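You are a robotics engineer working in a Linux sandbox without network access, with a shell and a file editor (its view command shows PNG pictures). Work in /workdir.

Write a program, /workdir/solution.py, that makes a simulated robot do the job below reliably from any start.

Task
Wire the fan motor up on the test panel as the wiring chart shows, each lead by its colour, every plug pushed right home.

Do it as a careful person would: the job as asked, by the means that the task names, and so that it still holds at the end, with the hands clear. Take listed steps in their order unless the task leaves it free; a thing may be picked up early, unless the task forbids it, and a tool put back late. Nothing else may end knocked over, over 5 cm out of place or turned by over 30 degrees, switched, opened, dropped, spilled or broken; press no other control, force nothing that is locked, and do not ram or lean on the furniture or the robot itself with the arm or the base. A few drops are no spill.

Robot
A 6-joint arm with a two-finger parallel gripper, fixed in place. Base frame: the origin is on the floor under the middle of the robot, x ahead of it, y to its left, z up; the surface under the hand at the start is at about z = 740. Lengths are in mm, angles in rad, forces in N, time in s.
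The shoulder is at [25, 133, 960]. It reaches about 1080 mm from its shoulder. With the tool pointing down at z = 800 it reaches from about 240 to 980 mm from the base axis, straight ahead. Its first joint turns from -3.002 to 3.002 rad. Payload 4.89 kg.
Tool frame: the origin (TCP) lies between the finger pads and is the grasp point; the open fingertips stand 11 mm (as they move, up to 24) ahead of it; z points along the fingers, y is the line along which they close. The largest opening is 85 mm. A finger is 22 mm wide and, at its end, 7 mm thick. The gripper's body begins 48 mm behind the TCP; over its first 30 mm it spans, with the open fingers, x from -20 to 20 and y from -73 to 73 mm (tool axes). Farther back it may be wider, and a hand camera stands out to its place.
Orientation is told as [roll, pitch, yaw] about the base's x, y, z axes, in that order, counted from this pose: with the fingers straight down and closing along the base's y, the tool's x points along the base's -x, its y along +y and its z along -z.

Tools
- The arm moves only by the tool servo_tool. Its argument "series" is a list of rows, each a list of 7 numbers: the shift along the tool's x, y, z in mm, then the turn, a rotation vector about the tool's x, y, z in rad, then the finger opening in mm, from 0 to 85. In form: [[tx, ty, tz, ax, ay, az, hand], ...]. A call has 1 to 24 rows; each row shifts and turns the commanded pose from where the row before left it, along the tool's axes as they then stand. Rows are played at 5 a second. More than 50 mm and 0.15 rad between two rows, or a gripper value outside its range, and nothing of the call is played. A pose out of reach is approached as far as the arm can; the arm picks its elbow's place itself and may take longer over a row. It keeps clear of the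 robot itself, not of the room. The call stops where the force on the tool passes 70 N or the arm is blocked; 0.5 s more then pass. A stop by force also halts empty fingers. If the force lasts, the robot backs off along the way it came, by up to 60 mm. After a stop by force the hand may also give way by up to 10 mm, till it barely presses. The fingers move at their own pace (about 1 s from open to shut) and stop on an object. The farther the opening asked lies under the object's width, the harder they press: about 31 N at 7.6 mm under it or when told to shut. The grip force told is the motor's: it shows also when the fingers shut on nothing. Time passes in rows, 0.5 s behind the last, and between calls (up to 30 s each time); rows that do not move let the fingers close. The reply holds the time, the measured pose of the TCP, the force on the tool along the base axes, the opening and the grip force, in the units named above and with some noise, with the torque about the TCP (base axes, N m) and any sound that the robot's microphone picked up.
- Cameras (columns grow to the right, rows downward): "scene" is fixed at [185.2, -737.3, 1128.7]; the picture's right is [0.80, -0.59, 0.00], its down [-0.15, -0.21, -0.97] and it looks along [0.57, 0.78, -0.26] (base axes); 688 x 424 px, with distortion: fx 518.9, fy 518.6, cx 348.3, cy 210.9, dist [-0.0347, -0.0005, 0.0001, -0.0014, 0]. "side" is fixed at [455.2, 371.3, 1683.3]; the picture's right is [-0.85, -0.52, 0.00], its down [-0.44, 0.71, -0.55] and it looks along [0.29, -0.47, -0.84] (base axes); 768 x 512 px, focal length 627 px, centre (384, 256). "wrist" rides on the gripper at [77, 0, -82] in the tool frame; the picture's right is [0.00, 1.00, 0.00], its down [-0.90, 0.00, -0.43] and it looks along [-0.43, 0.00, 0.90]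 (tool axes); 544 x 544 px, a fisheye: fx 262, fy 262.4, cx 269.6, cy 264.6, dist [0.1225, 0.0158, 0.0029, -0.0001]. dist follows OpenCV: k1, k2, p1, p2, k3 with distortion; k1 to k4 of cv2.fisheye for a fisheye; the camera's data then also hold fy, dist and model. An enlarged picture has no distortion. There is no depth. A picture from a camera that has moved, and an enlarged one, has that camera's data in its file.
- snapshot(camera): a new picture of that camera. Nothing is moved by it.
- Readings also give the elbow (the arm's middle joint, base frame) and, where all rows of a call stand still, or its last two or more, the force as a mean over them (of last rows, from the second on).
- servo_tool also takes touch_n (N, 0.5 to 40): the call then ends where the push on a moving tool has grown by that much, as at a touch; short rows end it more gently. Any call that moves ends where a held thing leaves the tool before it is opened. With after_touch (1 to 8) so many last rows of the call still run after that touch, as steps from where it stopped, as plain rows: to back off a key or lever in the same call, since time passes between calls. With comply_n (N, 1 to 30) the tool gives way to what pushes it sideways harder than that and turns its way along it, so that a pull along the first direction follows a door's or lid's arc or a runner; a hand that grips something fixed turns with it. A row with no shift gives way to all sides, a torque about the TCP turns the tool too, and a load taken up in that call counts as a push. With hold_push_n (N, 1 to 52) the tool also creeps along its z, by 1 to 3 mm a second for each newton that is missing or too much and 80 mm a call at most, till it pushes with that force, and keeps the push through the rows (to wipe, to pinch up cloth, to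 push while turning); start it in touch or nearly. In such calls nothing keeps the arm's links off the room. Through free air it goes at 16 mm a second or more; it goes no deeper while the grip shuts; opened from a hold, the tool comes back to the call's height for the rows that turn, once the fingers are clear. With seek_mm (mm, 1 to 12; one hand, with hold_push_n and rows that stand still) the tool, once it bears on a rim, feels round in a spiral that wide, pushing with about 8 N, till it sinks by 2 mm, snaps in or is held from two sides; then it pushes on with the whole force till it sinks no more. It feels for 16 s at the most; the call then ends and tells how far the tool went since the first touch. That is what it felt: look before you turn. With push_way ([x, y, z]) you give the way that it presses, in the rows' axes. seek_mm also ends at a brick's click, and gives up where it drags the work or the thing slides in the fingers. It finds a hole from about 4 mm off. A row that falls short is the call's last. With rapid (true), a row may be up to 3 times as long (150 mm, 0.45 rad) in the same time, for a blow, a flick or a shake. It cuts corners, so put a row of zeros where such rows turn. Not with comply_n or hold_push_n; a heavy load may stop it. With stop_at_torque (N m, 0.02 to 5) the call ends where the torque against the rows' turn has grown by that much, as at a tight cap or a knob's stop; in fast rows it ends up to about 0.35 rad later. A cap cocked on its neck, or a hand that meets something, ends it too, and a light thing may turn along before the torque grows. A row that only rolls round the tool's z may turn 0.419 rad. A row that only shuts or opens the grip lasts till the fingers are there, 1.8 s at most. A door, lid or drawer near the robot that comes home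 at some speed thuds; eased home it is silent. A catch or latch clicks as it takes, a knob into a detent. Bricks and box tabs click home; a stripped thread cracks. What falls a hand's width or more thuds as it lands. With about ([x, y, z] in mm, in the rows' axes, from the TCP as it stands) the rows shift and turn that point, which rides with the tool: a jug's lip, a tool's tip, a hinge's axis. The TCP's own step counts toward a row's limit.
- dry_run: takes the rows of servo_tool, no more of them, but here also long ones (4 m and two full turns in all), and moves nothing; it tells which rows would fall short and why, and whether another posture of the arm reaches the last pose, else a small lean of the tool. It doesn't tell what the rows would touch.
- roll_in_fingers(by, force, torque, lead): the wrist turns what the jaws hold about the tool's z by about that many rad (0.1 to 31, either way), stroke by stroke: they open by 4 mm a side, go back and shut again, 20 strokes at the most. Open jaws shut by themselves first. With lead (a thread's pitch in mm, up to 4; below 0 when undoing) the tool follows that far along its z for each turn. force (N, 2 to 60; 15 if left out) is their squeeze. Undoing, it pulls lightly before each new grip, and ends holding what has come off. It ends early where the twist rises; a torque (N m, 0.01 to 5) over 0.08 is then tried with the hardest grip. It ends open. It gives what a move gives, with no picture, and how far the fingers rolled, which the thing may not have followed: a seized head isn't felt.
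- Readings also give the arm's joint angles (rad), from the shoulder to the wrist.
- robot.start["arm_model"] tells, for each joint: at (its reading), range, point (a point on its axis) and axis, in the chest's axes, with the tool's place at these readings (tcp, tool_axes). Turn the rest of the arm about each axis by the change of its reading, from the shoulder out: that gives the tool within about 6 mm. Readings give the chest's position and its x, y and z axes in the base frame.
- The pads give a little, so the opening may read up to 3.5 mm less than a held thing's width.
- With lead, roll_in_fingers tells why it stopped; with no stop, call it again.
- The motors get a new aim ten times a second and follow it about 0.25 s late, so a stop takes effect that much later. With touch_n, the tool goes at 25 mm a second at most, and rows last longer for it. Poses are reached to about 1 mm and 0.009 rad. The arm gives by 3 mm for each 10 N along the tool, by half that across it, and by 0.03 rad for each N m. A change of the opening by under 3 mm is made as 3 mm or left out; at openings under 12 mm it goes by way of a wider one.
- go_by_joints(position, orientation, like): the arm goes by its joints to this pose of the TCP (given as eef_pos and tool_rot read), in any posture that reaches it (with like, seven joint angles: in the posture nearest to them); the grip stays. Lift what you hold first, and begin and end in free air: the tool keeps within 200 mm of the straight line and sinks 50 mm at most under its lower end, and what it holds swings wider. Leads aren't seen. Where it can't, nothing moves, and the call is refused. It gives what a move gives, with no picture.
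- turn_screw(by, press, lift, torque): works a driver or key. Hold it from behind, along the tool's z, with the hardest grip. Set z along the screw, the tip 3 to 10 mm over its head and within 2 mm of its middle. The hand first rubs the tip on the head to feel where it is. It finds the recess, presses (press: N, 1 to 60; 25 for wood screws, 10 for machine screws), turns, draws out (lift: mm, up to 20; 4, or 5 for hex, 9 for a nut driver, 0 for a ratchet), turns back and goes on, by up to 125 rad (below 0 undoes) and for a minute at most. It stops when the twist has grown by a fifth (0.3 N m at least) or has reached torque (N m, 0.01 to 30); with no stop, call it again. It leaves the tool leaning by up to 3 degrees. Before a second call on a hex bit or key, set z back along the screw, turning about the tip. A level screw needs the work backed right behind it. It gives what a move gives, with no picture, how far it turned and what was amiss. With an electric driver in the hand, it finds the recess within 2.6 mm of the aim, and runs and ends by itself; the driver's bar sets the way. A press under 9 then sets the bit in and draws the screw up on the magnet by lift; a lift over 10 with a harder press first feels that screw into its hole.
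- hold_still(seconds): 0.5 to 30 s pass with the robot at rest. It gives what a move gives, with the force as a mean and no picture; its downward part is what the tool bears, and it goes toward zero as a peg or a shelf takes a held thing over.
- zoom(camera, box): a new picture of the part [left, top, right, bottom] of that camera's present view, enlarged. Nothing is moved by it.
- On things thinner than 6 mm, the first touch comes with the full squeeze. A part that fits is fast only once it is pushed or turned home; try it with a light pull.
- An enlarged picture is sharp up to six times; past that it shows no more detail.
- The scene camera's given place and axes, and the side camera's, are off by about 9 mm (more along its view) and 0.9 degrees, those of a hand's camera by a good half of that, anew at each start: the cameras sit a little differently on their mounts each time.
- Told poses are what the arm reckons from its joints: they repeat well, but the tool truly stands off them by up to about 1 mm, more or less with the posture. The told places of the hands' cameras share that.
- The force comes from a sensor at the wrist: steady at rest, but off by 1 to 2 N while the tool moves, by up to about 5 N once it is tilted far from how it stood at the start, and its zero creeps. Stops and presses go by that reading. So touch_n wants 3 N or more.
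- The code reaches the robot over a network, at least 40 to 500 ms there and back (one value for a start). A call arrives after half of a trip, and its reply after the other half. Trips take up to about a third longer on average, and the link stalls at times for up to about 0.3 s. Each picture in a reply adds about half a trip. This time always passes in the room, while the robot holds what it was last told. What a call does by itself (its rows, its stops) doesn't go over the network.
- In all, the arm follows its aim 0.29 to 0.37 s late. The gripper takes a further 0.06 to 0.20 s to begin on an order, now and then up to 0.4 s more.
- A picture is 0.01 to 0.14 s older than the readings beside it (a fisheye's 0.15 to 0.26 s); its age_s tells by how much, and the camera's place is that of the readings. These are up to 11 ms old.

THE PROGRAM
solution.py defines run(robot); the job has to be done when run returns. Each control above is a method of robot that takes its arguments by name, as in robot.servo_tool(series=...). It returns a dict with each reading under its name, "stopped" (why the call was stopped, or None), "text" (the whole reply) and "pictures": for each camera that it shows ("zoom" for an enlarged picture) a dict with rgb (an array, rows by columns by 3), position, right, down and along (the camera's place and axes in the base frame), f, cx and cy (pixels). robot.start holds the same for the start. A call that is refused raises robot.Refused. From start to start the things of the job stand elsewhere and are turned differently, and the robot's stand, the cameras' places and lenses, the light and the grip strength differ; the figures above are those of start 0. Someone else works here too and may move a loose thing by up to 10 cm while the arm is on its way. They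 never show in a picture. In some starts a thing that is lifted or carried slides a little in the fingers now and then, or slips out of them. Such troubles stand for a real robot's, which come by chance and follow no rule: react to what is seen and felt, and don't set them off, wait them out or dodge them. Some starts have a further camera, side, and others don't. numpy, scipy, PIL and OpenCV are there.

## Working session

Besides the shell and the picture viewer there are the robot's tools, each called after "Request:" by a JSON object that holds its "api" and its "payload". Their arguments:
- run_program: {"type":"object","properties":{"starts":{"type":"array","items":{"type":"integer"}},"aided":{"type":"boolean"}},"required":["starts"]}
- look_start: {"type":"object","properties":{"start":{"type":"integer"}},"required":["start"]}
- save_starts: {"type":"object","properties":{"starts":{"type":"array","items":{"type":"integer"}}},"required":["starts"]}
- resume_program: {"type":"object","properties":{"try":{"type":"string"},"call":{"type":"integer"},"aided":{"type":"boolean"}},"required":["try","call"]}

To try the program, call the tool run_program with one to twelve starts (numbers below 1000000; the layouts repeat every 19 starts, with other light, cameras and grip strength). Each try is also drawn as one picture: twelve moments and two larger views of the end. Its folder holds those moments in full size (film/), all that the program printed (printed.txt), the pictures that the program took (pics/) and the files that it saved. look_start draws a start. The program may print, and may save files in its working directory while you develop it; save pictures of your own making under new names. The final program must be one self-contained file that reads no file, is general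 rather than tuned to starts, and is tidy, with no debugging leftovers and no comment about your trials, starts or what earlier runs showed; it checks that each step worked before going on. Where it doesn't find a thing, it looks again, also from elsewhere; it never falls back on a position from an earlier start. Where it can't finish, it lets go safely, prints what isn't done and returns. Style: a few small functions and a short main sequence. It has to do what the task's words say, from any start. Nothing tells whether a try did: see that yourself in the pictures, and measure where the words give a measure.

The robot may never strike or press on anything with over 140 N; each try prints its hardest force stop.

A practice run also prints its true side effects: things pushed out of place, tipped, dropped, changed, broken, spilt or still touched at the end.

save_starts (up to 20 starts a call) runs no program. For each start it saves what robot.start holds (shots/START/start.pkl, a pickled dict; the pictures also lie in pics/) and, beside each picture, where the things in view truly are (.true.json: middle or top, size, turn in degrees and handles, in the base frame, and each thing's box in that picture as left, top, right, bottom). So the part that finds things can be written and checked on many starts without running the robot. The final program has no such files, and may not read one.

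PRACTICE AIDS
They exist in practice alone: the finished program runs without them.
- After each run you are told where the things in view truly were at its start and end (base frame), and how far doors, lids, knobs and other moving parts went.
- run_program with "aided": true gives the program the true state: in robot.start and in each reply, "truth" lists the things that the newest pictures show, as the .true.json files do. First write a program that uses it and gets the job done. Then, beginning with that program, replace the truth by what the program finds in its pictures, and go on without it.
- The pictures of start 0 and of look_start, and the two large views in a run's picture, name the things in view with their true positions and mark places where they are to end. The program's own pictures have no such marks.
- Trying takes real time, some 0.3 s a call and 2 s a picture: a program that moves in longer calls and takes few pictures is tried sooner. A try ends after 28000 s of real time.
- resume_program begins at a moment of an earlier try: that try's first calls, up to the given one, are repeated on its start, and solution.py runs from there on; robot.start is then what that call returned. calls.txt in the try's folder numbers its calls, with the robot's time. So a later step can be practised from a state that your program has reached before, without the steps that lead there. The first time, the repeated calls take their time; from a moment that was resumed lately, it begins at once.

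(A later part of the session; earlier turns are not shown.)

Request:
{"api": "run_program", "payload": {"starts": [2000,2001,2002,2003,2004,2005,2006,2007,2008,2009,2010,2011]}}

```text
start 2000: the program ran to its end; ended at 945 s after 509 calls; force stops 0; side effects: none; picture: runs/029_start2000/film.png
truly, at the start (base frame, mm): red test lead middle [606.0, 203.0, 744.0]; red plug middle [735.0, 247.0, 747.0], turned -91.0 degrees; red plug middle [702.0, 142.0, 747.0], turned -90.0 degrees; yellow test lead middle [571.0, -101.0, 743.0]; yellow plug middle [694.0, -72.0, 747.0], turned -104.0 degrees; yellow plug middle [666.0, -185.0, 747.0], turned -104.0 degrees; blue test lead middle [738.0, 517.0, 743.0]; blue plug middle [864.0, 531.0, 747.0], turned -111.0 degrees; blue plug middle [822.0, 423.0, 747.0], turned -111.0 degrees; black test lead middle [627.0, 182.0, 743.0]; black plug middle [755.0, 195.0, 747.0], turned -111.0 degrees; black plug middle [704.0, 81.0, 747.0], turned -113.0 degrees; wide washer middle [660.0, -337.0, 757.0], turned -90.0 degrees; wide washer middle [660.0, -413.0, 757.0], turned -90.0 degrees; wing nut middle [720.0, -337.0, 757.0], turned -105.0 degrees
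truly, at the end (base frame, mm): red test lead middle [689.0, 236.0, 757.0]; red plug middle [799.0, 295.0, 776.0], turned -90.0 degrees; red plug middle [799.0, 176.0, 776.0], turned -90.0 degrees; yellow test lead middle [692.0, 49.0, 758.0]; yellow plug middle [799.0, 130.0, 776.0], turned -90.0 degrees; yellow plug middle [799.0, -35.0, 776.0], turned -90.0 degrees; blue test lead middle [691.0, 1.0, 760.0]; blue plug middle [799.0, 84.0, 776.0], turned -90.0 degrees; blue plug middle [799.0, -81.0, 776.0], turned -90.0 degrees; black test lead middle [701.0, 129.0, 759.0]; black plug middle [799.0, 245.0, 776.0], turned -90.0 degrees; black plug middle [799.0, 11.0, 776.0], turned -90.0 degrees; wiring chart middle [969.0, 275.0, 873.0], turned -91.0 degrees

start 2001: the program ran to its end; ended at 861 s after 413 calls; force stops 0; side effects: none; picture: runs/029_start2001/film.png
truly, at the start (base frame, mm): red test lead middle [570.0, 68.0, 743.0]; red plug middle [628.0, 180.0, 747.0], turned -55.0 degrees; red plug middle [695.0, 85.0, 747.0], turned -55.0 degrees; yellow test lead middle [616.0, -293.0, 743.0]; yellow plug middle [679.0, -186.0, 747.0], turned -55.0 degrees; yellow plug middle [745.0, -281.0, 747.0], turned -55.0 degrees; blue test lead middle [523.0, 310.0, 743.0]; blue plug middle [635.0, 368.0, 747.0], turned -90.0 degrees; blue plug middle [635.0, 252.0, 747.0], turned -90.0 degrees; black test lead middle [567.0, -19.0, 744.0]; black plug middle [684.0, 20.0, 747.0], turned -99.0 degrees; black plug middle [672.0, -96.0, 747.0], turned -100.0 degrees
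truly, at the end (base frame, mm): red test lead middle [639.0, 184.0, 757.0]; red plug middle [749.0, 245.0, 776.0], turned -90.0 degrees; red plug middle [749.0, 126.0, 776.0], turned -90.0 degrees; yellow test lead middle [642.0, 2.0, 758.0]; yellow plug middle [749.0, 80.0, 776.0], turned -90.0 degrees; yellow plug middle [749.0, -85.0, 776.0], turned -90.0 degrees; blue test lead middle [642.0, -47.0, 759.0]; blue plug middle [749.0, 34.0, 776.0], turned -90.0 degrees; blue plug middle [749.0, -131.0, 776.0], turned -91.0 degrees; black test lead middle [651.0, 78.0, 760.0]; black plug middle [749.0, 195.0, 776.0], turned -90.0 degrees; black plug middle [749.0, -39.0, 776.0], turned -90.0 degrees; wiring chart middle [914.0, 205.0, 873.0], turned -90.0 degrees

start 2002: the program ran to its end; ended at 1041 s after 462 calls; force stops 0; side effects: none; picture: runs/029_start2002/film.png
truly, at the start (base frame, mm): red test lead middle [625.0, -6.0, 744.0]; red plug middle [739.0, 47.0, 747.0], turned -92.0 degrees; red plug middle [735.0, -69.0, 747.0], turned -93.0 degrees; yellow test lead middle [693.0, -315.0, 743.0]; yellow plug middle [793.0, -239.0, 747.0], turned -80.0 degrees; yellow plug middle [813.0, -353.0, 747.0], turned -80.0 degrees; blue test lead middle [652.0, 336.0, 743.0]; blue plug middle [779.0, 337.0, 747.0], turned -117.0 degrees; blue plug middle [726.0, 234.0, 747.0], turned -117.0 degrees; black test lead middle [695.0, -68.0, 743.0]; black plug middle [809.0, -14.0, 747.0], turned -92.0 degrees; black plug middle [805.0, -130.0, 747.0], turned -92.0 degrees
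truly, at the end (base frame, mm): red test lead middle [739.0, 137.0, 757.0]; red plug middle [849.0, 195.0, 776.0], turned -90.0 degrees; red plug middle [849.0, 76.0, 776.0], turned -90.0 degrees; yellow test lead middle [742.0, -51.0, 757.0]; yellow plug middle [849.0, 30.0, 776.0], turned -90.0 degrees; yellow plug middle [849.0, -135.0, 776.0], turned -90.0 degrees; blue test lead middle [742.0, -97.0, 759.0]; blue plug middle [849.0, -16.0, 776.0], turned -90.0 degrees; blue plug middle [849.0, -181.0, 776.0], turned -90.0 degrees; black test lead middle [752.0, 29.0, 758.0]; black plug middle [849.0, 145.0, 776.0], turned -90.0 degrees; black plug middle [849.0, -89.0, 776.0], turned -90.0 degrees; wiring chart middle [1013.0, 163.0, 873.0], turned -88.0 degrees

start 2003: the program ran to its end; ended at 864 s after 436 calls; force stops 0; side effects: none; picture: runs/029_start2003/film.png
truly, at the start (base frame, mm): red test lead middle [570.0, 174.0, 743.0]; red plug middle [699.0, 221.0, 747.0], turned -115.0 degrees; red plug middle [650.0, 116.0, 747.0], turned -115.0 degrees; yellow test lead middle [505.0, -115.0, 744.0]; yellow plug middle [597.0, -29.0, 747.0], turned -74.0 degrees; yellow plug middle [629.0, -141.0, 747.0], turned -75.0 degrees; blue test lead middle [454.0, 241.0, 743.0]; blue plug middle [573.0, 285.0, 747.0], turned -97.0 degrees; blue plug middle [559.0, 170.0, 747.0], turned -97.0 degrees; black test lead middle [584.0, -136.0, 743.0]; black plug middle [679.0, -53.0, 747.0], turned -76.0 degrees; black plug middle [707.0, -165.0, 747.0], turned -76.0 degrees
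truly, at the end (base frame, mm): red test lead middle [654.0, 148.0, 758.0]; red plug middle [749.0, 245.0, 776.0], turned -90.0 degrees; red plug middle [749.0, 126.0, 776.0], turned -90.0 degrees; yellow test lead middle [642.0, -2.0, 757.0]; yellow plug middle [749.0, 80.0, 776.0], turned -90.0 degrees; yellow plug middle [749.0, -85.0, 776.0], turned -90.0 degrees; blue test lead middle [642.0, -47.0, 758.0]; blue plug middle [749.0, 34.0, 776.0], turned -90.0 degrees; blue plug middle [749.0, -131.0, 776.0], turned -90.0 degrees; black test lead middle [652.0, 79.0, 758.0]; black plug middle [749.0, 195.0, 776.0], turned -90.0 degrees; black plug middle [749.0, -39.0, 776.0], turned -90.0 degrees; wiring chart middle [919.0, 199.0, 873.0], turned -90.0 degrees

start 2004: the program ran to its end; ended at 728 s after 392 calls; force stops 0; side effects: none; picture: runs/029_start2004/film.png
truly, at the start (base frame, mm): red test lead middle [538.0, 169.0, 743.0]; red plug middle [663.0, 184.0, 747.0], turned -111.0 degrees; red plug middle [622.0, 75.0, 747.0], turned -111.0 degrees; yellow test lead middle [504.0, -223.0, 743.0]; yellow plug middle [571.0, -116.0, 747.0], turned -59.0 degrees; yellow plug middle [630.0, -216.0, 747.0], turned -59.0 degrees; blue test lead middle [667.0, 449.0, 743.0]; blue plug middle [794.0, 459.0, 747.0], turned -113.0 degrees; blue plug middle [748.0, 352.0, 747.0], turned -113.0 degrees; black test lead middle [564.0, -43.0, 743.0]; black plug middle [681.0, 5.0, 747.0], turned -95.0 degrees; black plug middle [671.0, -111.0, 747.0], turned -95.0 degrees
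truly, at the end (base frame, mm): red test lead middle [639.0, 184.0, 757.0]; red plug middle [749.0, 245.0, 776.0], turned -90.0 degrees; red plug middle [749.0, 126.0, 776.0], turned -90.0 degrees; yellow test lead middle [642.0, -2.0, 757.0]; yellow plug middle [749.0, 80.0, 776.0], turned -90.0 degrees; yellow plug middle [749.0, -85.0, 776.0], turned -90.0 degrees; blue test lead middle [642.0, -50.0, 758.0]; blue plug middle [749.0, 34.0, 776.0], turned -90.0 degrees; blue plug middle [749.0, -131.0, 776.0], turned -90.0 degrees; black test lead middle [651.0, 78.0, 760.0]; black plug middle [749.0, 195.0, 776.0], turned -90.0 degrees; black plug middle [749.0, -39.0, 776.0], turned -90.0 degrees; wiring chart middle [914.0, 205.0, 873.0], turned -90.0 degrees

start 2005: the program ran to its end; ended at 710 s after 389 calls; force stops 0; side effects: none; picture: runs/029_start2005/film.png
truly, at the start (base frame, mm): red test lead middle [652.0, 118.0, 743.0]; red plug middle [777.0, 133.0, 747.0], turned -110.0 degrees; red plug middle [737.0, 24.0, 747.0], turned -110.0 degrees; yellow test lead middle [634.0, -350.0, 743.0]; yellow plug middle [722.0, -259.0, 747.0], turned -71.0 degrees; yellow plug middle [759.0, -369.0, 747.0], turned -71.0 degrees; blue test lead middle [750.0, 327.0, 743.0]; blue plug middle [874.0, 354.0, 747.0], turned -105.0 degrees; blue plug middle [843.0, 242.0, 747.0], turned -105.0 degrees; black test lead middle [670.0, -208.0, 743.0]; black plug middle [743.0, -104.0, 747.0], turned -62.0 degrees; black plug middle [797.0, -207.0, 747.0], turned -62.0 degrees
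truly, at the end (base frame, mm): red test lead middle [739.0, 85.0, 757.0]; red plug middle [849.0, 145.0, 776.0], turned -90.0 degrees; red plug middle [849.0, 26.0, 776.0], turned -90.0 degrees; yellow test lead middle [742.0, -102.0, 757.0]; yellow plug middle [849.0, -20.0, 776.0], turned -90.0 degrees; yellow plug middle [849.0, -185.0, 776.0], turned -90.0 degrees; blue test lead middle [742.0, -147.0, 758.0]; blue plug middle [849.0, -66.0, 776.0], turned -90.0 degrees; blue plug middle [849.0, -231.0, 776.0], turned -90.0 degrees; black test lead middle [751.0, -21.0, 760.0]; black plug middle [849.0, 95.0, 776.0], turned -90.0 degrees; black plug middle [849.0, -139.0, 776.0], turned -90.0 degrees; wiring chart middle [1021.0, 119.0, 873.0], turned -90.0 degrees

start 2006: the program ran to its end; ended at 960 s after 478 calls; force stops 0; side effects: none; picture: runs/029_start2006/film.png
truly, at the start (base frame, mm): red test lead middle [547.0, 65.0, 744.0]; red plug middle [628.0, 164.0, 747.0], turned -69.0 degrees; red plug middle [671.0, 56.0, 747.0], turned -65.0 degrees; yellow test lead middle [577.0, -304.0, 743.0]; yellow plug middle [684.0, -237.0, 747.0], turned -85.0 degrees; yellow plug middle [693.0, -352.0, 747.0], turned -85.0 degrees; blue test lead middle [573.0, 174.0, 745.0]; blue plug middle [668.0, 275.0, 747.0], turned -68.0 degrees; blue plug middle [685.0, 161.0, 747.0], turned -61.0 degrees; black test lead middle [583.0, 57.0, 745.0]; black plug middle [701.0, 104.0, 747.0], turned -94.0 degrees; black plug middle [688.0, -9.0, 747.0], turned -95.0 degrees
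truly, at the end (base frame, mm): red test lead middle [639.0, 137.0, 757.0]; red plug middle [749.0, 195.0, 776.0], turned -90.0 degrees; red plug middle [749.0, 76.0, 776.0], turned -90.0 degrees; yellow test lead middle [642.0, -52.0, 757.0]; yellow plug middle [749.0, 30.0, 776.0], turned -90.0 degrees; yellow plug middle [749.0, -135.0, 776.0], turned -90.0 degrees; blue test lead middle [642.0, -97.0, 759.0]; blue plug middle [749.0, -16.0, 776.0], turned -90.0 degrees; blue plug middle [749.0, -181.0, 776.0], turned -90.0 degrees; black test lead middle [652.0, 29.0, 758.0]; black plug middle [749.0, 145.0, 776.0], turned -90.0 degrees; black plug middle [749.0, -89.0, 776.0], turned -90.0 degrees; wiring chart middle [917.0, 160.0, 873.0], turned -89.0 degrees

start 2007: the program ran to its end; ended at 784 s after 409 calls; force stops 0; side effects: none; picture: runs/029_start2007/film.png
truly, at the start (base frame, mm): red test lead middle [551.0, 121.0, 743.0]; red plug middle [657.0, 189.0, 747.0], turned -85.0 degrees; red plug middle [668.0, 73.0, 747.0], turned -85.0 degrees; yellow test lead middle [598.0, -206.0, 743.0]; yellow plug middle [712.0, -153.0, 747.0], turned -93.0 degrees; yellow plug middle [707.0, -269.0, 747.0], turned -93.0 degrees; blue test lead middle [497.0, 314.0, 743.0]; blue plug middle [599.0, 388.0, 747.0], turned -82.0 degrees; blue plug middle [616.0, 273.0, 747.0], turned -82.0 degrees; black test lead middle [590.0, 1.0, 743.0]; black plug middle [712.0, 32.0, 747.0], turned -103.0 degrees; black plug middle [686.0, -81.0, 747.0], turned -103.0 degrees; wide washer middle [610.0, -387.0, 757.0], turned -90.0 degrees
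truly, at the end (base frame, mm): red test lead middle [639.0, 184.0, 757.0]; red plug middle [749.0, 245.0, 776.0], turned -90.0 degrees; red plug middle [749.0, 126.0, 776.0], turned -90.0 degrees; yellow test lead middle [642.0, -1.0, 758.0]; yellow plug middle [749.0, 80.0, 776.0], turned -90.0 degrees; yellow plug middle [749.0, -85.0, 776.0], turned -90.0 degrees; blue test lead middle [641.0, -49.0, 759.0]; blue plug middle [749.0, 34.0, 776.0], turned -90.0 degrees; blue plug middle [749.0, -131.0, 776.0], turned -90.0 degrees; black test lead middle [651.0, 79.0, 759.0]; black plug middle [749.0, 195.0, 776.0], turned -90.0 degrees; black plug middle [749.0, -39.0, 776.0], turned -90.0 degrees; wiring chart middle [921.0, 219.0, 873.0], turned -91.0 degrees

start 2008: the program ran to its end; ended at 849 s after 440 calls; force stops 0; side effects: none; picture: runs/029_start2008/film.png
truly, at the start (base frame, mm): red test lead middle [659.0, -184.0, 745.0]; red plug middle [727.0, -71.0, 747.0], turned -50.0 degrees; red plug middle [775.0, -167.0, 747.0], turned -52.0 degrees; yellow test lead middle [654.0, -309.0, 743.0]; yellow plug middle [775.0, -269.0, 747.0], turned -99.0 degrees; yellow plug middle [756.0, -384.0, 747.0], turned -99.0 degrees; blue test lead middle [621.0, 106.0, 743.0]; blue plug middle [677.0, 219.0, 747.0], turned -54.0 degrees; blue plug middle [745.0, 125.0, 747.0], turned -54.0 degrees; black test lead middle [649.0, -167.0, 743.0]; black plug middle [766.0, -116.0, 747.0], turned -93.0 degrees; black plug middle [756.0, -234.0, 747.0], turned -98.0 degrees
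truly, at the end (base frame, mm): red test lead middle [741.0, 42.0, 757.0]; red plug middle [849.0, 95.0, 776.0], turned -90.0 degrees; red plug middle [849.0, -24.0, 776.0], turned -90.0 degrees; yellow test lead middle [742.0, -151.0, 757.0]; yellow plug middle [849.0, -70.0, 776.0], turned -90.0 degrees; yellow plug middle [849.0, -235.0, 776.0], turned -90.0 degrees; blue test lead middle [742.0, -197.0, 759.0]; blue plug middle [849.0, -116.0, 776.0], turned -90.0 degrees; blue plug middle [849.0, -281.0, 776.0], turned -90.0 degrees; black test lead middle [752.0, -72.0, 759.0]; black plug middle [849.0, 45.0, 776.0], turned -90.0 degrees; black plug middle [849.0, -189.0, 776.0], turned -90.0 degrees; wiring chart middle [1014.0, 55.0, 873.0], turned -90.0 degrees

start 2009: the program ran to its end; ended at 728 s after 396 calls; force stops 0; side effects: none; picture: runs/029_start2009/film.png
truly, at the start (base frame, mm): red test lead middle [565.0, 62.0, 743.0]; red plug middle [685.0, 99.0, 747.0], turned -100.0 degrees; red plug middle [665.0, -15.0, 747.0], turned -100.0 degrees; yellow test lead middle [498.0, -264.0, 743.0]; yellow plug middle [618.0, -224.0, 747.0], turned -99.0 degrees; yellow plug middle [600.0, -339.0, 747.0], turned -99.0 degrees; blue test lead middle [630.0, 295.0, 743.0]; blue plug middle [756.0, 291.0, 747.0], turned -119.0 degrees; blue plug middle [700.0, 190.0, 747.0], turned -119.0 degrees; black test lead middle [561.0, -145.0, 743.0]; black plug middle [664.0, -72.0, 747.0], turned -82.0 degrees; black plug middle [681.0, -187.0, 747.0], turned -82.0 degrees
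truly, at the end (base frame, mm): red test lead middle [639.0, 83.0, 757.0]; red plug middle [749.0, 145.0, 776.0], turned -90.0 degrees; red plug middle [749.0, 26.0, 776.0], turned -90.0 degrees; yellow test lead middle [642.0, -102.0, 757.0]; yellow plug middle [749.0, -20.0, 776.0], turned -90.0 degrees; yellow plug middle [749.0, -185.0, 776.0], turned -90.0 degrees; blue test lead middle [642.0, -146.0, 758.0]; blue plug middle [749.0, -66.0, 776.0], turned -90.0 degrees; blue plug middle [749.0, -231.0, 776.0], turned -90.0 degrees; black test lead middle [651.0, -22.0, 759.0]; black plug middle [749.0, 95.0, 776.0], turned -90.0 degrees; black plug middle [749.0, -139.0, 776.0], turned -90.0 degrees; wiring chart middle [918.0, 129.0, 873.0], turned -89.0 degrees

start 2010: the program ran to its end; ended at 732 s after 411 calls; force stops 0; side effects: none; picture: runs/029_start2010/film.png
truly, at the start (base frame, mm): red test lead middle [534.0, 170.0, 743.0]; red plug middle [640.0, 239.0, 747.0], turned -84.0 degrees; red plug middle [652.0, 124.0, 747.0], turned -84.0 degrees; yellow test lead middle [570.0, -105.0, 743.0]; yellow plug middle [696.0, -96.0, 747.0], turned -113.0 degrees; yellow plug middle [650.0, -202.0, 747.0], turned -113.0 degrees; blue test lead middle [532.0, 343.0, 743.0]; blue plug middle [615.0, 438.0, 747.0], turned -69.0 degrees; blue plug middle [658.0, 330.0, 747.0], turned -69.0 degrees; black test lead middle [574.0, 14.0, 743.0]; black plug middle [684.0, 75.0, 747.0], turned -88.0 degrees; black plug middle [688.0, -41.0, 747.0], turned -89.0 degrees; wide washer middle [610.0, -337.0, 757.0], turned -90.0 degrees; wing nut middle [670.0, -337.0, 757.0], turned -105.0 degrees; brass bush middle [735.0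, -337.0, 757.0], turned -90.0 degrees; wide washer middle [610.0, -413.0, 757.0], turned -90.0 degrees
truly, at the end (base frame, mm): red test lead middle [639.0, 234.0, 757.0]; red plug middle [749.0, 295.0, 776.0], turned -90.0 degrees; red plug middle [749.0, 176.0, 776.0], turned -90.0 degrees; yellow test lead middle [642.0, 47.0, 757.0]; yellow plug middle [749.0, 130.0, 776.0], turned -90.0 degrees; yellow plug middle [749.0, -35.0, 776.0], turned -90.0 degrees; blue test lead middle [642.0, 1.0, 759.0]; blue plug middle [749.0, 84.0, 776.0], turned -90.0 degrees; blue plug middle [749.0, -81.0, 776.0], turned -90.0 degrees; black test lead middle [651.0, 128.0, 760.0]; black plug middle [749.0, 245.0, 776.0], turned -90.0 degrees; black plug middle [749.0, 11.0, 776.0], turned -90.0 degrees; wiring chart middle [917.0, 255.0, 873.0], turned -88.0 degrees

start 2011: the program ran to its end; ended at 1122 s after 481 calls; force stops 0; side effects: none; picture: runs/029_start2011/film.png
truly, at the start (base frame, mm): red test lead middle [558.0, 82.0, 745.0]; red plug middle [682.0, 97.0, 747.0], turned -108.0 degrees; red plug middle [644.0, -11.0, 747.0], turned -110.0 degrees; yellow test lead middle [585.0, -282.0, 743.0]; yellow plug middle [704.0, -241.0, 747.0], turned -98.0 degrees; yellow plug middle [687.0, -356.0, 747.0], turned -98.0 degrees; blue test lead middle [565.0, 203.0, 745.0]; blue plug middle [636.0, 309.0, 747.0], turned -63.0 degrees; blue plug middle [689.0, 207.0, 747.0], turned -61.0 degrees; black test lead middle [580.0, 17.0, 743.0]; black plug middle [702.0, 52.0, 747.0], turned -101.0 degrees; black plug middle [679.0, -62.0, 747.0], turned -101.0 degrees
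truly, at the end (base frame, mm): red test lead middle [639.0, 85.0, 758.0]; red plug middle [749.0, 145.0, 776.0], turned -90.0 degrees; red plug middle [749.0, 26.0, 776.0], turned -90.0 degrees; yellow test lead middle [642.0, -102.0, 757.0]; yellow plug middle [749.0, -20.0, 776.0], turned -90.0 degrees; yellow plug middle [749.0, -185.0, 776.0], turned -90.0 degrees; blue test lead middle [642.0, -147.0, 758.0]; blue plug middle [749.0, -66.0, 776.0], turned -90.0 degrees; blue plug middle [749.0, -231.0, 776.0], turned -90.0 degrees; black test lead middle [652.0, -18.0, 759.0]; black plug middle [749.0, 95.0, 776.0], turned -90.0 degrees; black plug middle [749.0, -139.0, 776.0], turned -90.0 degrees; wiring chart middle [915.0, 137.0, 873.0], turned -91.0 degrees
```

View /workdir/runs/029_start2011/film.png

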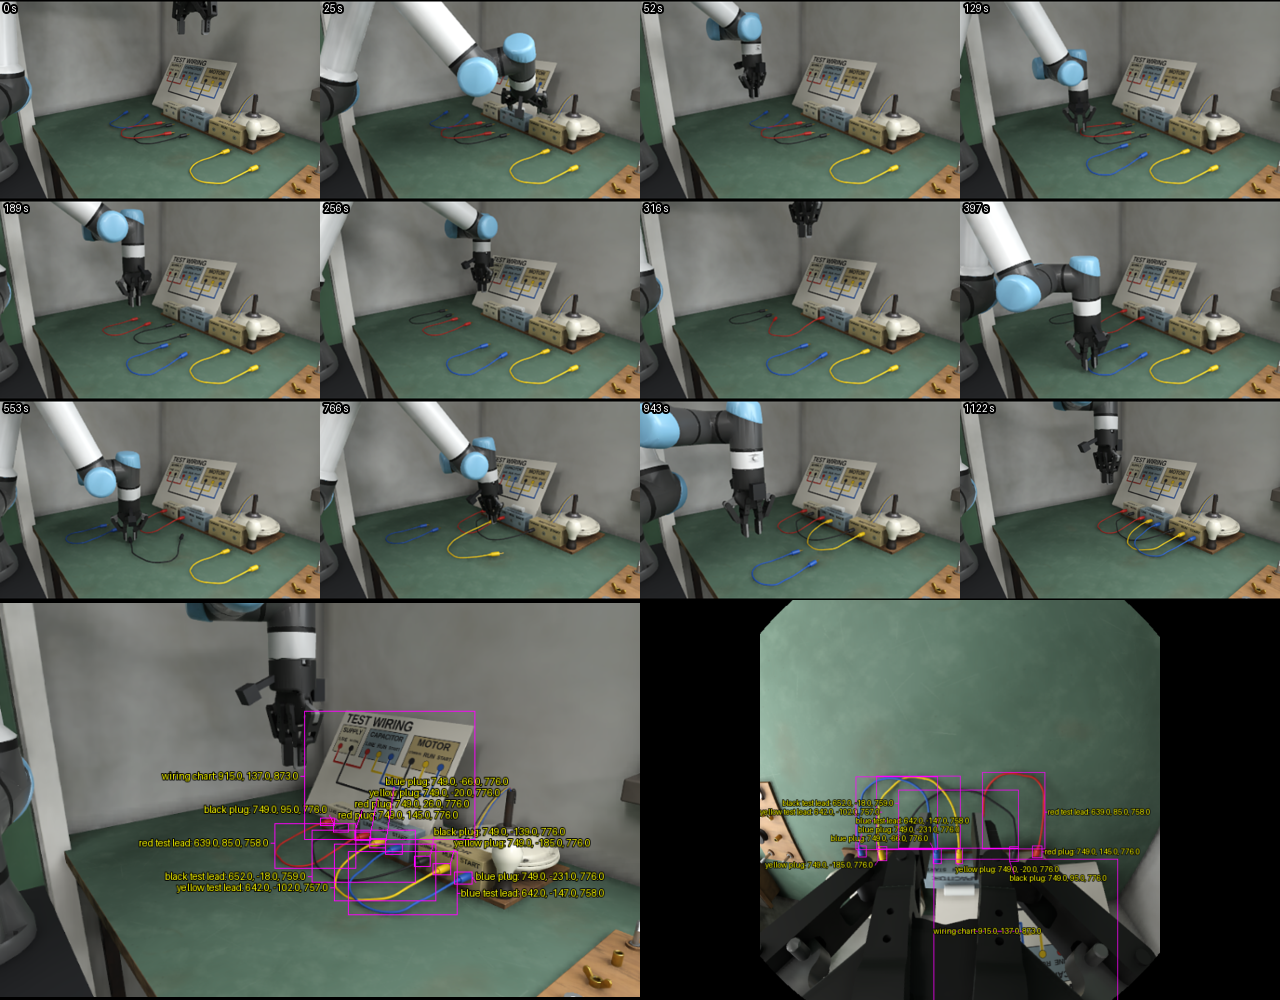

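Request:
{"api": "run_program", "payload": {"starts": [2012,2013,2014,2015,2016,2017,2018,31415,271828,500005,808080,4242]}}

```text
start 2012: the program ran to its end; ended at 897 s after 434 calls; force stops 0; side effects: none; picture: runs/030_start2012/film.png
truly, at the start (base frame, mm): red test lead middle [670.0, -104.0, 743.0]; red plug middle [747.0, -2.0, 747.0], turned -66.0 degrees; red plug middle [795.0, -107.0, 747.0], turned -64.0 degrees; yellow test lead middle [674.0, -392.0, 743.0]; yellow plug middle [730.0, -281.0, 747.0], turned -53.0 degrees; yellow plug middle [801.0, -374.0, 747.0], turned -53.0 degrees; blue test lead middle [738.0, 281.0, 743.0]; blue plug middle [842.0, 353.0, 747.0], turned -83.0 degrees; blue plug middle [857.0, 237.0, 747.0], turned -83.0 degrees; black test lead middle [693.0, -104.0, 744.0]; black plug middle [814.0, -62.0, 747.0], turned -100.0 degrees; black plug middle [793.0, -189.0, 747.0], turned -103.0 degrees
truly, at the end (base frame, mm): red test lead middle [739.0, 87.0, 757.0]; red plug middle [849.0, 145.0, 776.0], turned -90.0 degrees; red plug middle [849.0, 26.0, 776.0], turned -90.0 degrees; yellow test lead middle [744.0, -95.0, 757.0]; yellow plug middle [849.0, -20.0, 776.0], turned -90.0 degrees; yellow plug middle [849.0, -185.0, 776.0], turned -90.0 degrees; blue test lead middle [742.0, -149.0, 758.0]; blue plug middle [849.0, -66.0, 776.0], turned -90.0 degrees; blue plug middle [849.0, -231.0, 776.0], turned -90.0 degrees; black test lead middle [753.0, -19.0, 760.0]; black plug middle [849.0, 95.0, 776.0], turned -89.0 degrees; black plug middle [849.0, -139.0, 776.0], turned -90.0 degrees; wiring chart middle [1016.0, 108.0, 873.0], turned -89.0 degrees

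start 2013: the program ran to its end; ended at 857 s after 435 calls; force stops 0; side effects: none; picture: runs/030_start2013/film.png
truly, at the start (base frame, mm): red test lead middle [574.0, 175.0, 743.0]; red plug middle [699.0, 193.0, 747.0], turned -109.0 degrees; red plug middle [661.0, 83.0, 747.0], turned -109.0 degrees; yellow test lead middle [582.0, -132.0, 743.0]; yellow plug middle [673.0, -44.0, 747.0], turned -73.0 degrees; yellow plug middle [706.0, -155.0, 747.0], turned -73.0 degrees; blue test lead middle [534.0, 368.0, 743.0]; blue plug middle [658.0, 390.0, 747.0], turned -107.0 degrees; blue plug middle [624.0, 279.0, 747.0], turned -107.0 degrees; black test lead middle [548.0, 110.0, 744.0]; black plug middle [673.0, 131.0, 747.0], turned -108.0 degrees; black plug middle [637.0, 20.0, 747.0], turned -108.0 degrees; wide washer middle [610.0, -387.0, 757.0], turned -90.0 degrees; wing nut middle [670.0, -387.0, 757.0], turned -105.0 degrees; brass bush middle [735.0, -387.0, 757.0], turned -90.0 degrees; hanger bolt middle [800.0, -387.0, 769.0], turned -90.0 degrees
truly, at the end (base frame, mm): red test lead middle [639.0, 184.0, 757.0]; red plug middle [749.0, 245.0, 776.0], turned -90.0 degrees; red plug middle [749.0, 126.0, 776.0], turned -90.0 degrees; yellow test lead middle [642.0, -2.0, 757.0]; yellow plug middle [749.0, 80.0, 776.0], turned -90.0 degrees; yellow plug middle [749.0, -85.0, 776.0], turned -90.0 degrees; blue test lead middle [641.0, -47.0, 759.0]; blue plug middle [749.0, 34.0, 776.0], turned -90.0 degrees; blue plug middle [749.0, -131.0, 776.0], turned -90.0 degrees; black test lead middle [651.0, 78.0, 759.0]; black plug middle [749.0, 195.0, 776.0], turned -90.0 degrees; black plug middle [749.0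, -39.0, 776.0], turned -90.0 degrees; wiring chart middle [911.0, 203.0, 873.0], turned -90.0 degrees

start 2014: the program ran to its end; ended at 1108 s after 496 calls; force stops 0; side effects: none; picture: runs/030_start2014/film.png
truly, at the start (base frame, mm): red test lead middle [645.0, -66.0, 744.0]; red plug middle [757.0, -4.0, 747.0], turned -91.0 degrees; red plug middle [757.0, -132.0, 747.0], turned -93.0 degrees; yellow test lead middle [708.0, -357.0, 743.0]; yellow plug middle [792.0, -262.0, 747.0], turned -69.0 degrees; yellow plug middle [834.0, -371.0, 747.0], turned -69.0 degrees; blue test lead middle [682.0, 60.0, 743.0]; blue plug middle [741.0, 171.0, 747.0], turned -57.0 degrees; blue plug middle [807.0, 77.0, 747.0], turned -54.0 degrees; black test lead middle [688.0, -154.0, 744.0]; black plug middle [786.0, -73.0, 747.0], turned -78.0 degrees; black plug middle [810.0, -187.0, 747.0], turned -78.0 degrees
truly, at the end (base frame, mm): red test lead middle [739.0, 85.0, 757.0]; red plug middle [849.0, 145.0, 776.0], turned -90.0 degrees; red plug middle [849.0, 26.0, 776.0], turned -90.0 degrees; yellow test lead middle [742.0, -101.0, 757.0]; yellow plug middle [849.0, -20.0, 776.0], turned -90.0 degrees; yellow plug middle [849.0, -185.0, 776.0], turned -90.0 degrees; blue test lead middle [741.0, -147.0, 759.0]; blue plug middle [849.0, -66.0, 776.0], turned -90.0 degrees; blue plug middle [849.0, -231.0, 776.0], turned -90.0 degrees; black test lead middle [751.0, -21.0, 759.0]; black plug middle [849.0, 95.0, 776.0], turned -90.0 degrees; black plug middle [849.0, -139.0, 776.0], turned -90.0 degrees; wiring chart middle [1014.0, 105.0, 873.0], turned -90.0 degrees

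start 2015: the program ran to its end; ended at 826 s after 434 calls; force stops 0; side effects: none; picture: runs/030_start2015/film.png
truly, at the start (base frame, mm): red test lead middle [586.0, 192.0, 743.0]; red plug middle [701.0, 246.0, 747.0], turned -92.0 degrees; red plug middle [696.0, 130.0, 747.0], turned -92.0 degrees; yellow test lead middle [488.0, -51.0, 743.0]; yellow plug middle [590.0, 23.0, 747.0], turned -81.0 degrees; yellow plug middle [608.0, -91.0, 747.0], turned -81.0 degrees; blue test lead middle [509.0, 385.0, 743.0]; blue plug middle [632.0, 415.0, 747.0], turned -103.0 degrees; blue plug middle [605.0, 302.0, 747.0], turned -103.0 degrees; black test lead middle [587.0, 47.0, 743.0]; black plug middle [705.0, 91.0, 747.0], turned -97.0 degrees; black plug middle [692.0, -24.0, 747.0], turned -97.0 degrees; wide washer middle [610.0, -337.0, 757.0], turned -90.0 degrees; wing nut middle [670.0, -337.0, 757.0], turned -105.0 degrees; brass bush middle [735.0, -337.0, 757.0], turned -90.0 degrees
truly, at the end (base frame, mm): red test lead middle [639.0, 235.0, 757.0]; red plug middle [749.0, 295.0, 776.0], turned -91.0 degrees; red plug middle [749.0, 176.0, 776.0], turned -90.0 degrees; yellow test lead middle [642.0, 47.0, 757.0]; yellow plug middle [749.0, 130.0, 776.0], turned -90.0 degrees; yellow plug middle [749.0, -35.0, 776.0], turned -90.0 degrees; blue test lead middle [642.0, 3.0, 759.0]; blue plug middle [749.0, 84.0, 776.0], turned -90.0 degrees; blue plug middle [749.0, -81.0, 776.0], turned -90.0 degrees; black test lead middle [652.0, 129.0, 759.0]; black plug middle [749.0, 245.0, 776.0], turned -90.0 degrees; black plug middle [749.0, 11.0, 776.0], turned -90.0 degrees; wiring chart middle [915.0, 267.0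, 873.0], turned -91.0 degrees

start 2016: the program ran to its end; ended at 872 s after 434 calls; force stops 0; side effects: none; picture: runs/030_start2016/film.png
truly, at the start (base frame, mm): red test lead middle [704.0, 229.0, 743.0]; red plug middle [816.0, 288.0, 747.0], turned -90.0 degrees; red plug middle [816.0, 172.0, 747.0], turned -90.0 degrees; yellow test lead middle [669.0, -90.0, 744.0]; yellow plug middle [794.0, -109.0, 747.0], turned -126.0 degrees; yellow plug middle [726.0, -202.0, 747.0], turned -126.0 degrees; blue test lead middle [572.0, 260.0, 743.0]; blue plug middle [662.0, 348.0, 747.0], turned -73.0 degrees; blue plug middle [696.0, 237.0, 747.0], turned -74.0 degrees; black test lead middle [643.0, 6.0, 743.0]; black plug middle [751.0, 76.0, 747.0], turned -84.0 degrees; black plug middle [757.0, -41.0, 747.0], turned -80.0 degrees; wide washer middle [710.0, -337.0, 757.0], turned -90.0 degrees
truly, at the end (base frame, mm): red test lead middle [739.0, 234.0, 757.0]; red plug middle [849.0, 295.0, 776.0], turned -90.0 degrees; red plug middle [849.0, 176.0, 776.0], turned -90.0 degrees; yellow test lead middle [742.0, 47.0, 758.0]; yellow plug middle [849.0, 130.0, 776.0], turned -90.0 degrees; yellow plug middle [849.0, -35.0, 776.0], turned -90.0 degrees; blue test lead middle [742.0, 2.0, 759.0]; blue plug middle [849.0, 84.0, 776.0], turned -90.0 degrees; blue plug middle [849.0, -81.0, 776.0], turned -90.0 degrees; black test lead middle [751.0, 128.0, 759.0]; black plug middle [849.0, 245.0, 776.0], turned -90.0 degrees; black plug middle [849.0, 11.0, 776.0], turned -90.0 degrees; wiring chart middle [1013.0, 274.0, 873.0], turned -90.0 degrees

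start 2017: the program ran to its end; ended at 708 s after 380 calls; force stops 0; side effects: none; picture: runs/030_start2017/film.png
truly, at the start (base frame, mm): red test lead middle [551.0, 136.0, 743.0]; red plug middle [643.0, 223.0, 747.0], turned -74.0 degrees; red plug middle [675.0, 111.0, 747.0], turned -74.0 degrees; yellow test lead middle [615.0, -247.0, 743.0]; yellow plug middle [715.0, -170.0, 747.0], turned -80.0 degrees; yellow plug middle [735.0, -285.0, 747.0], turned -80.0 degrees; blue test lead middle [616.0, 409.0, 743.0]; blue plug middle [742.0, 401.0, 747.0], turned -121.0 degrees; blue plug middle [683.0, 301.0, 747.0], turned -121.0 degrees; black test lead middle [551.0, -49.0, 743.0]; black plug middle [623.0, 55.0, 747.0], turned -62.0 degrees; black plug middle [678.0, -47.0, 747.0], turned -62.0 degrees
truly, at the end (base frame, mm): red test lead middle [639.0, 184.0, 757.0]; red plug middle [749.0, 245.0, 776.0], turned -90.0 degrees; red plug middle [749.0, 126.0, 776.0], turned -90.0 degrees; yellow test lead middle [642.0, -2.0, 758.0]; yellow plug middle [749.0, 80.0, 776.0], turned -90.0 degrees; yellow plug middle [749.0, -85.0, 776.0], turned -90.0 degrees; blue test lead middle [642.0, -47.0, 759.0]; blue plug middle [749.0, 34.0, 776.0], turned -90.0 degrees; blue plug middle [749.0, -131.0, 776.0], turned -90.0 degrees; black test lead middle [651.0, 78.0, 759.0]; black plug middle [749.0, 195.0, 776.0], turned -90.0 degrees; black plug middle [749.0, -39.0, 776.0], turned -90.0 degrees; wiring chart middle [914.0, 205.0, 873.0], turned -90.0 degrees

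start 2018: the program ran to its end; ended at 788 s after 413 calls; force stops 0; side effects: none; picture: runs/030_start2018/film.png
truly, at the start (base frame, mm): red test lead middle [613.0, 140.0, 743.0]; red plug middle [732.0, 182.0, 747.0], turned -98.0 degrees; red plug middle [717.0, 67.0, 747.0], turned -98.0 degrees; yellow test lead middle [610.0, -207.0, 743.0]; yellow plug middle [735.0, -186.0, 747.0], turned -108.0 degrees; yellow plug middle [699.0, -296.0, 747.0], turned -108.0 degrees; blue test lead middle [677.0, 281.0, 743.0]; blue plug middle [753.0, 382.0, 747.0], turned -64.0 degrees; blue plug middle [803.0, 277.0, 747.0], turned -64.0 degrees; black test lead middle [629.0, -82.0, 743.0]; black plug middle [722.0, 3.0, 747.0], turned -75.0 degrees; black plug middle [752.0, -109.0, 747.0], turned -75.0 degrees
truly, at the end (base frame, mm): red test lead middle [689.0, 135.0, 757.0]; red plug middle [799.0, 195.0, 776.0], turned -90.0 degrees; red plug middle [799.0, 76.0, 776.0], turned -90.0 degrees; yellow test lead middle [692.0, -51.0, 757.0]; yellow plug middle [799.0, 30.0, 776.0], turned -90.0 degrees; yellow plug middle [799.0, -135.0, 776.0], turned -90.0 degrees; blue test lead middle [692.0, -98.0, 759.0]; blue plug middle [799.0, -16.0, 776.0], turned -90.0 degrees; blue plug middle [799.0, -181.0, 776.0], turned -90.0 degrees; black test lead middle [701.0, 28.0, 759.0]; black plug middle [799.0, 145.0, 776.0], turned -90.0 degrees; black plug middle [799.0, -89.0, 776.0], turned -90.0 degrees; wiring chart middle [962.0, 197.0, 873.0], turned -90.0 degrees

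start 31415: the program ran to its end; ended at 866 s after 424 calls; force stops 0; side effects: none; picture: runs/030_start31415/film.png
truly, at the start (base frame, mm): red test lead middle [570.0, 174.0, 743.0]; red plug middle [699.0, 221.0, 747.0], turned -115.0 degrees; red plug middle [650.0, 116.0, 747.0], turned -115.0 degrees; yellow test lead middle [505.0, -115.0, 744.0]; yellow plug middle [597.0, -29.0, 747.0], turned -74.0 degrees; yellow plug middle [629.0, -141.0, 747.0], turned -75.0 degrees; blue test lead middle [454.0, 241.0, 743.0]; blue plug middle [573.0, 285.0, 747.0], turned -97.0 degrees; blue plug middle [559.0, 170.0, 747.0], turned -97.0 degrees; black test lead middle [584.0, -136.0, 743.0]; black plug middle [679.0, -53.0, 747.0], turned -76.0 degrees; black plug middle [707.0, -165.0, 747.0], turned -76.0 degrees
truly, at the end (base frame, mm): red test lead middle [654.0, 147.0, 758.0]; red plug middle [749.0, 245.0, 776.0], turned -90.0 degrees; red plug middle [749.0, 126.0, 776.0], turned -90.0 degrees; yellow test lead middle [643.0, -3.0, 757.0]; yellow plug middle [749.0, 80.0, 776.0], turned -90.0 degrees; yellow plug middle [749.0, -85.0, 776.0], turned -90.0 degrees; blue test lead middle [641.0, -50.0, 759.0]; blue plug middle [749.0, 34.0, 776.0], turned -89.0 degrees; blue plug middle [749.0, -131.0, 776.0], turned -90.0 degrees; black test lead middle [651.0, 79.0, 758.0]; black plug middle [749.0, 195.0, 776.0], turned -90.0 degrees; black plug middle [749.0, -39.0, 776.0], turned -90.0 degrees; wiring chart middle [919.0, 199.0, 873.0], turned -90.0 degrees

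start 271828: the program ran to its end; ended at 815 s after 391 calls; force stops 0; side effects: none; picture: runs/030_start271828/film.png
truly, at the start (base frame, mm): red test lead middle [565.0, 62.0, 743.0]; red plug middle [685.0, 99.0, 747.0], turned -100.0 degrees; red plug middle [665.0, -15.0, 747.0], turned -100.0 degrees; yellow test lead middle [498.0, -264.0, 743.0]; yellow plug middle [618.0, -224.0, 747.0], turned -99.0 degrees; yellow plug middle [600.0, -339.0, 747.0], turned -99.0 degrees; blue test lead middle [630.0, 295.0, 743.0]; blue plug middle [756.0, 291.0, 747.0], turned -119.0 degrees; blue plug middle [700.0, 190.0, 747.0], turned -119.0 degrees; black test lead middle [561.0, -145.0, 743.0]; black plug middle [664.0, -72.0, 747.0], turned -82.0 degrees; black plug middle [681.0, -187.0, 747.0], turned -82.0 degrees
truly, at the end (base frame, mm): red test lead middle [639.0, 84.0, 757.0]; red plug middle [749.0, 145.0, 776.0], turned -90.0 degrees; red plug middle [749.0, 26.0, 776.0], turned -90.0 degrees; yellow test lead middle [642.0, -101.0, 757.0]; yellow plug middle [749.0, -20.0, 776.0], turned -90.0 degrees; yellow plug middle [749.0, -185.0, 776.0], turned -90.0 degrees; blue test lead middle [642.0, -149.0, 759.0]; blue plug middle [749.0, -66.0, 776.0], turned -90.0 degrees; blue plug middle [749.0, -231.0, 776.0], turned -90.0 degrees; black test lead middle [651.0, -21.0, 759.0]; black plug middle [749.0, 95.0, 776.0], turned -90.0 degrees; black plug middle [749.0, -139.0, 776.0], turned -90.0 degrees; wiring chart middle [918.0, 129.0, 873.0], turned -89.0 degrees

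start 500005: the program ran to its end; ended at 750 s after 414 calls; force stops 0; side effects: none; picture: runs/030_start500005/film.png
truly, at the start (base frame, mm): red test lead middle [586.0, 192.0, 743.0]; red plug middle [701.0, 246.0, 747.0], turned -92.0 degrees; red plug middle [696.0, 130.0, 747.0], turned -92.0 degrees; yellow test lead middle [488.0, -51.0, 743.0]; yellow plug middle [590.0, 23.0, 747.0], turned -81.0 degrees; yellow plug middle [608.0, -91.0, 747.0], turned -81.0 degrees; blue test lead middle [509.0, 385.0, 743.0]; blue plug middle [632.0, 415.0, 747.0], turned -103.0 degrees; blue plug middle [605.0, 302.0, 747.0], turned -103.0 degrees; black test lead middle [587.0, 47.0, 743.0]; black plug middle [705.0, 91.0, 747.0], turned -97.0 degrees; black plug middle [692.0, -24.0, 747.0], turned -97.0 degrees
truly, at the end (base frame, mm): red test lead middle [639.0, 235.0, 757.0]; red plug middle [749.0, 295.0, 776.0], turned -90.0 degrees; red plug middle [749.0, 176.0, 776.0], turned -90.0 degrees; yellow test lead middle [642.0, 49.0, 757.0]; yellow plug middle [749.0, 130.0, 776.0], turned -90.0 degrees; yellow plug middle [749.0, -35.0, 776.0], turned -90.0 degrees; blue test lead middle [642.0, 1.0, 758.0]; blue plug middle [749.0, 84.0, 776.0], turned -90.0 degrees; blue plug middle [749.0, -81.0, 776.0], turned -90.0 degrees; black test lead middle [651.0, 128.0, 759.0]; black plug middle [749.0, 245.0, 776.0], turned -90.0 degrees; black plug middle [749.0, 11.0, 776.0], turned -90.0 degrees; wiring chart middle [915.0, 267.0, 873.0], turned -91.0 degrees

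start 808080: the program ran to its end; ended at 709 s after 387 calls; force stops 0; side effects: none; picture: runs/030_start808080/film.png
truly, at the start (base frame, mm): red test lead middle [652.0, 118.0, 743.0]; red plug middle [777.0, 133.0, 747.0], turned -110.0 degrees; red plug middle [737.0, 24.0, 747.0], turned -110.0 degrees; yellow test lead middle [634.0, -350.0, 743.0]; yellow plug middle [722.0, -259.0, 747.0], turned -71.0 degrees; yellow plug middle [759.0, -369.0, 747.0], turned -71.0 degrees; blue test lead middle [750.0, 327.0, 743.0]; blue plug middle [874.0, 354.0, 747.0], turned -105.0 degrees; blue plug middle [843.0, 242.0, 747.0], turned -105.0 degrees; black test lead middle [670.0, -208.0, 743.0]; black plug middle [743.0, -104.0, 747.0], turned -62.0 degrees; black plug middle [797.0, -207.0, 747.0], turned -62.0 degrees; wide washer middle [710.0, -487.0, 757.0], turned -90.0 degrees
truly, at the end (base frame, mm): red test lead middle [739.0, 85.0, 757.0]; red plug middle [849.0, 145.0, 776.0], turned -90.0 degrees; red plug middle [849.0, 26.0, 776.0], turned -90.0 degrees; yellow test lead middle [742.0, -103.0, 757.0]; yellow plug middle [849.0, -20.0, 776.0], turned -90.0 degrees; yellow plug middle [849.0, -185.0, 776.0], turned -90.0 degrees; blue test lead middle [742.0, -148.0, 759.0]; blue plug middle [849.0, -66.0, 776.0], turned -90.0 degrees; blue plug middle [849.0, -231.0, 776.0], turned -90.0 degrees; black test lead middle [751.0, -22.0, 760.0]; black plug middle [849.0, 95.0, 776.0], turned -90.0 degrees; black plug middle [849.0, -139.0, 776.0], turned -90.0 degrees; wiring chart middle [1021.0, 119.0, 873.0], turned -90.0 degrees

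start 4242: the program ran to its end; ended at 835 s after 405 calls; force stops 0; side effects: none; picture: runs/030_start4242/film.png
truly, at the start (base frame, mm): red test lead middle [606.0, 203.0, 744.0]; red plug middle [735.0, 247.0, 747.0], turned -91.0 degrees; red plug middle [702.0, 142.0, 747.0], turned -90.0 degrees; yellow test lead middle [571.0, -101.0, 743.0]; yellow plug middle [694.0, -72.0, 747.0], turned -104.0 degrees; yellow plug middle [666.0, -185.0, 747.0], turned -104.0 degrees; blue test lead middle [738.0, 517.0, 743.0]; blue plug middle [864.0, 531.0, 747.0], turned -111.0 degrees; blue plug middle [822.0, 423.0, 747.0], turned -111.0 degrees; black test lead middle [627.0, 182.0, 743.0]; black plug middle [755.0, 195.0, 747.0], turned -111.0 degrees; black plug middle [704.0, 81.0, 747.0], turned -113.0 degrees; wide washer middle [660.0, -337.0, 757.0], turned -90.0 degrees; wide washer middle [660.0, -413.0, 757.0], turned -90.0 degrees; wing nut middle [720.0, -337.0, 757.0], turned -105.0 degrees; wing nut middle [720.0, -413.0, 757.0], turned -75.0 degrees
truly, at the end (base frame, mm): red test lead middle [689.0, 235.0, 757.0]; red plug middle [799.0, 295.0, 776.0], turned -90.0 degrees; red plug middle [799.0, 176.0, 776.0], turned -90.0 degrees; yellow test lead middle [692.0, 49.0, 758.0]; yellow plug middle [799.0, 130.0, 776.0], turned -90.0 degrees; yellow plug middle [799.0, -35.0, 776.0], turned -90.0 degrees; blue test lead middle [692.0, 0.0, 759.0]; blue plug middle [799.0, 84.0, 776.0], turned -90.0 degrees; blue plug middle [799.0, -81.0, 776.0], turned -90.0 degrees; black test lead middle [701.0, 128.0, 759.0]; black plug middle [799.0, 245.0, 776.0], turned -90.0 degrees; black plug middle [799.0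, 11.0, 776.0], turned -90.0 degrees; wiring chart middle [969.0, 275.0, 873.0], turned -91.0 degrees
```

```bash
cd /workdir && cmp solution.py runs/030_start4242/solution.py && cmp solution.py runs/029_start2000/solution.py && echo same; cat runs/029_*/printed.txt runs/030_*/printed.txt | sort | uniq -c | head; grep -niE 'trial|start [0-9]|earlier|debug|#D' solution.py; python3 - <<'E'
import glob,collections
for r in sorted(glob.glob('runs/029_*')+glob.glob('runs/030_*')):
    names=[l.split()[3] for l in open(r+'/calls.txt') if l.strip()]
    out=[]
    for i,n in enumerate(names):
        if n=='dry_run':
            j=i+1
            while j<len(names) and names[j]=='servo_tool': j+=1
            out.append(j-i-1)
    print(r[9:], out)
E
grep -h 'left the\|slip\|no longer' runs/016_*/notes.txt runs/017_*/notes.txt | cut -c1-140 | head -12
```

```text
same
start2000 [10, 10, 16, 10, 21, 20, 22, 21, 10, 22, 21, 10, 20, 9, 22]
start2001 [10, 9, 22, 20, 21, 22, 10, 24, 20, 10, 19, 20]
start2002 [10, 21, 10, 21, 22, 10, 24, 10, 10, 20, 20, 10, 20, 20]
start2003 [10, 21, 21, 10, 10, 22, 19, 10, 22, 22, 10, 20, 22]
start2004 [21, 21, 10, 20, 20, 10, 21, 21, 10, 21, 22]
start2005 [22, 21, 8, 22, 21, 10, 19, 22, 10, 19, 20]
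start2006 [10, 10, 10, 10, 21, 23, 20, 21, 10, 9, 21, 22, 10, 20, 22]
start2007 [10, 10, 20, 21, 20, 21, 10, 20, 21, 10, 20, 20]
start2008 [10, 10, 10, 21, 20, 22, 22, 10, 21, 21, 10, 25, 21]
start2009 [24, 20, 10, 21, 20, 10, 21, 21, 10, 23, 21]
start2010 [10, 22, 21, 10, 20, 22, 10, 20, 20, 10, 20, 20]
start2011 [10, 10, 10, 21, 20, 10, 11, 22, 20, 10, 22, 23, 10, 21, 22]
start2012 [10, 19, 22, 10, 21, 19, 10, 10, 27, 20, 9, 20, 20]
start2013 [10, 21, 20, 10, 20, 10, 19, 10, 22, 22, 9, 25, 20]
start2014 [10, 10, 10, 10, 22, 20, 10, 10, 20, 20, 10, 20, 22, 10, 20, 22]
start2015 [10, 21, 21, 10, 20, 21, 10, 26, 19, 10, 24, 21]
start2016 [10, 20, 22, 10, 10, 21, 19, 10, 21, 20, 10, 21, 20]
start2017 [25, 25, 20, 21, 10, 19, 20, 9, 25, 19]
start2018 [10, 22, 20, 10, 21, 20, 10, 22, 20, 10, 20, 22]
start271828 [19, 21, 10, 19, 22, 10, 22, 21, 10, 21, 21]
start31415 [9, 20, 20, 10, 10, 19, 20, 10, 20, 20, 9, 20, 20]
start4242 [10, 10, 20, 21, 20, 21, 9, 21, 20, 8, 19, 20]
start500005 [10, 20, 22, 10, 20, 20, 10, 22, 22, 10, 21, 21]
start808080 [19, 20, 10, 19, 21, 10, 21, 22, 10, 20, 20]
  43    64      !  stopped in row 12: the held thing left the tool; the commanded pose is now the measured on
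 316   641      !  stopped in row 22: the held thing left the tool; the commanded pose is now the measured on
 113   176      !  stopped in row 13: the held thing left the tool; the commanded pose is now the measured on
 292   531      ! thud stopped in row 8: the held thing left the tool; the commanded pose is now the measured one
 225   418      !  stopped in row 17: the held thing left the tool; the commanded pose is now the measured on
```

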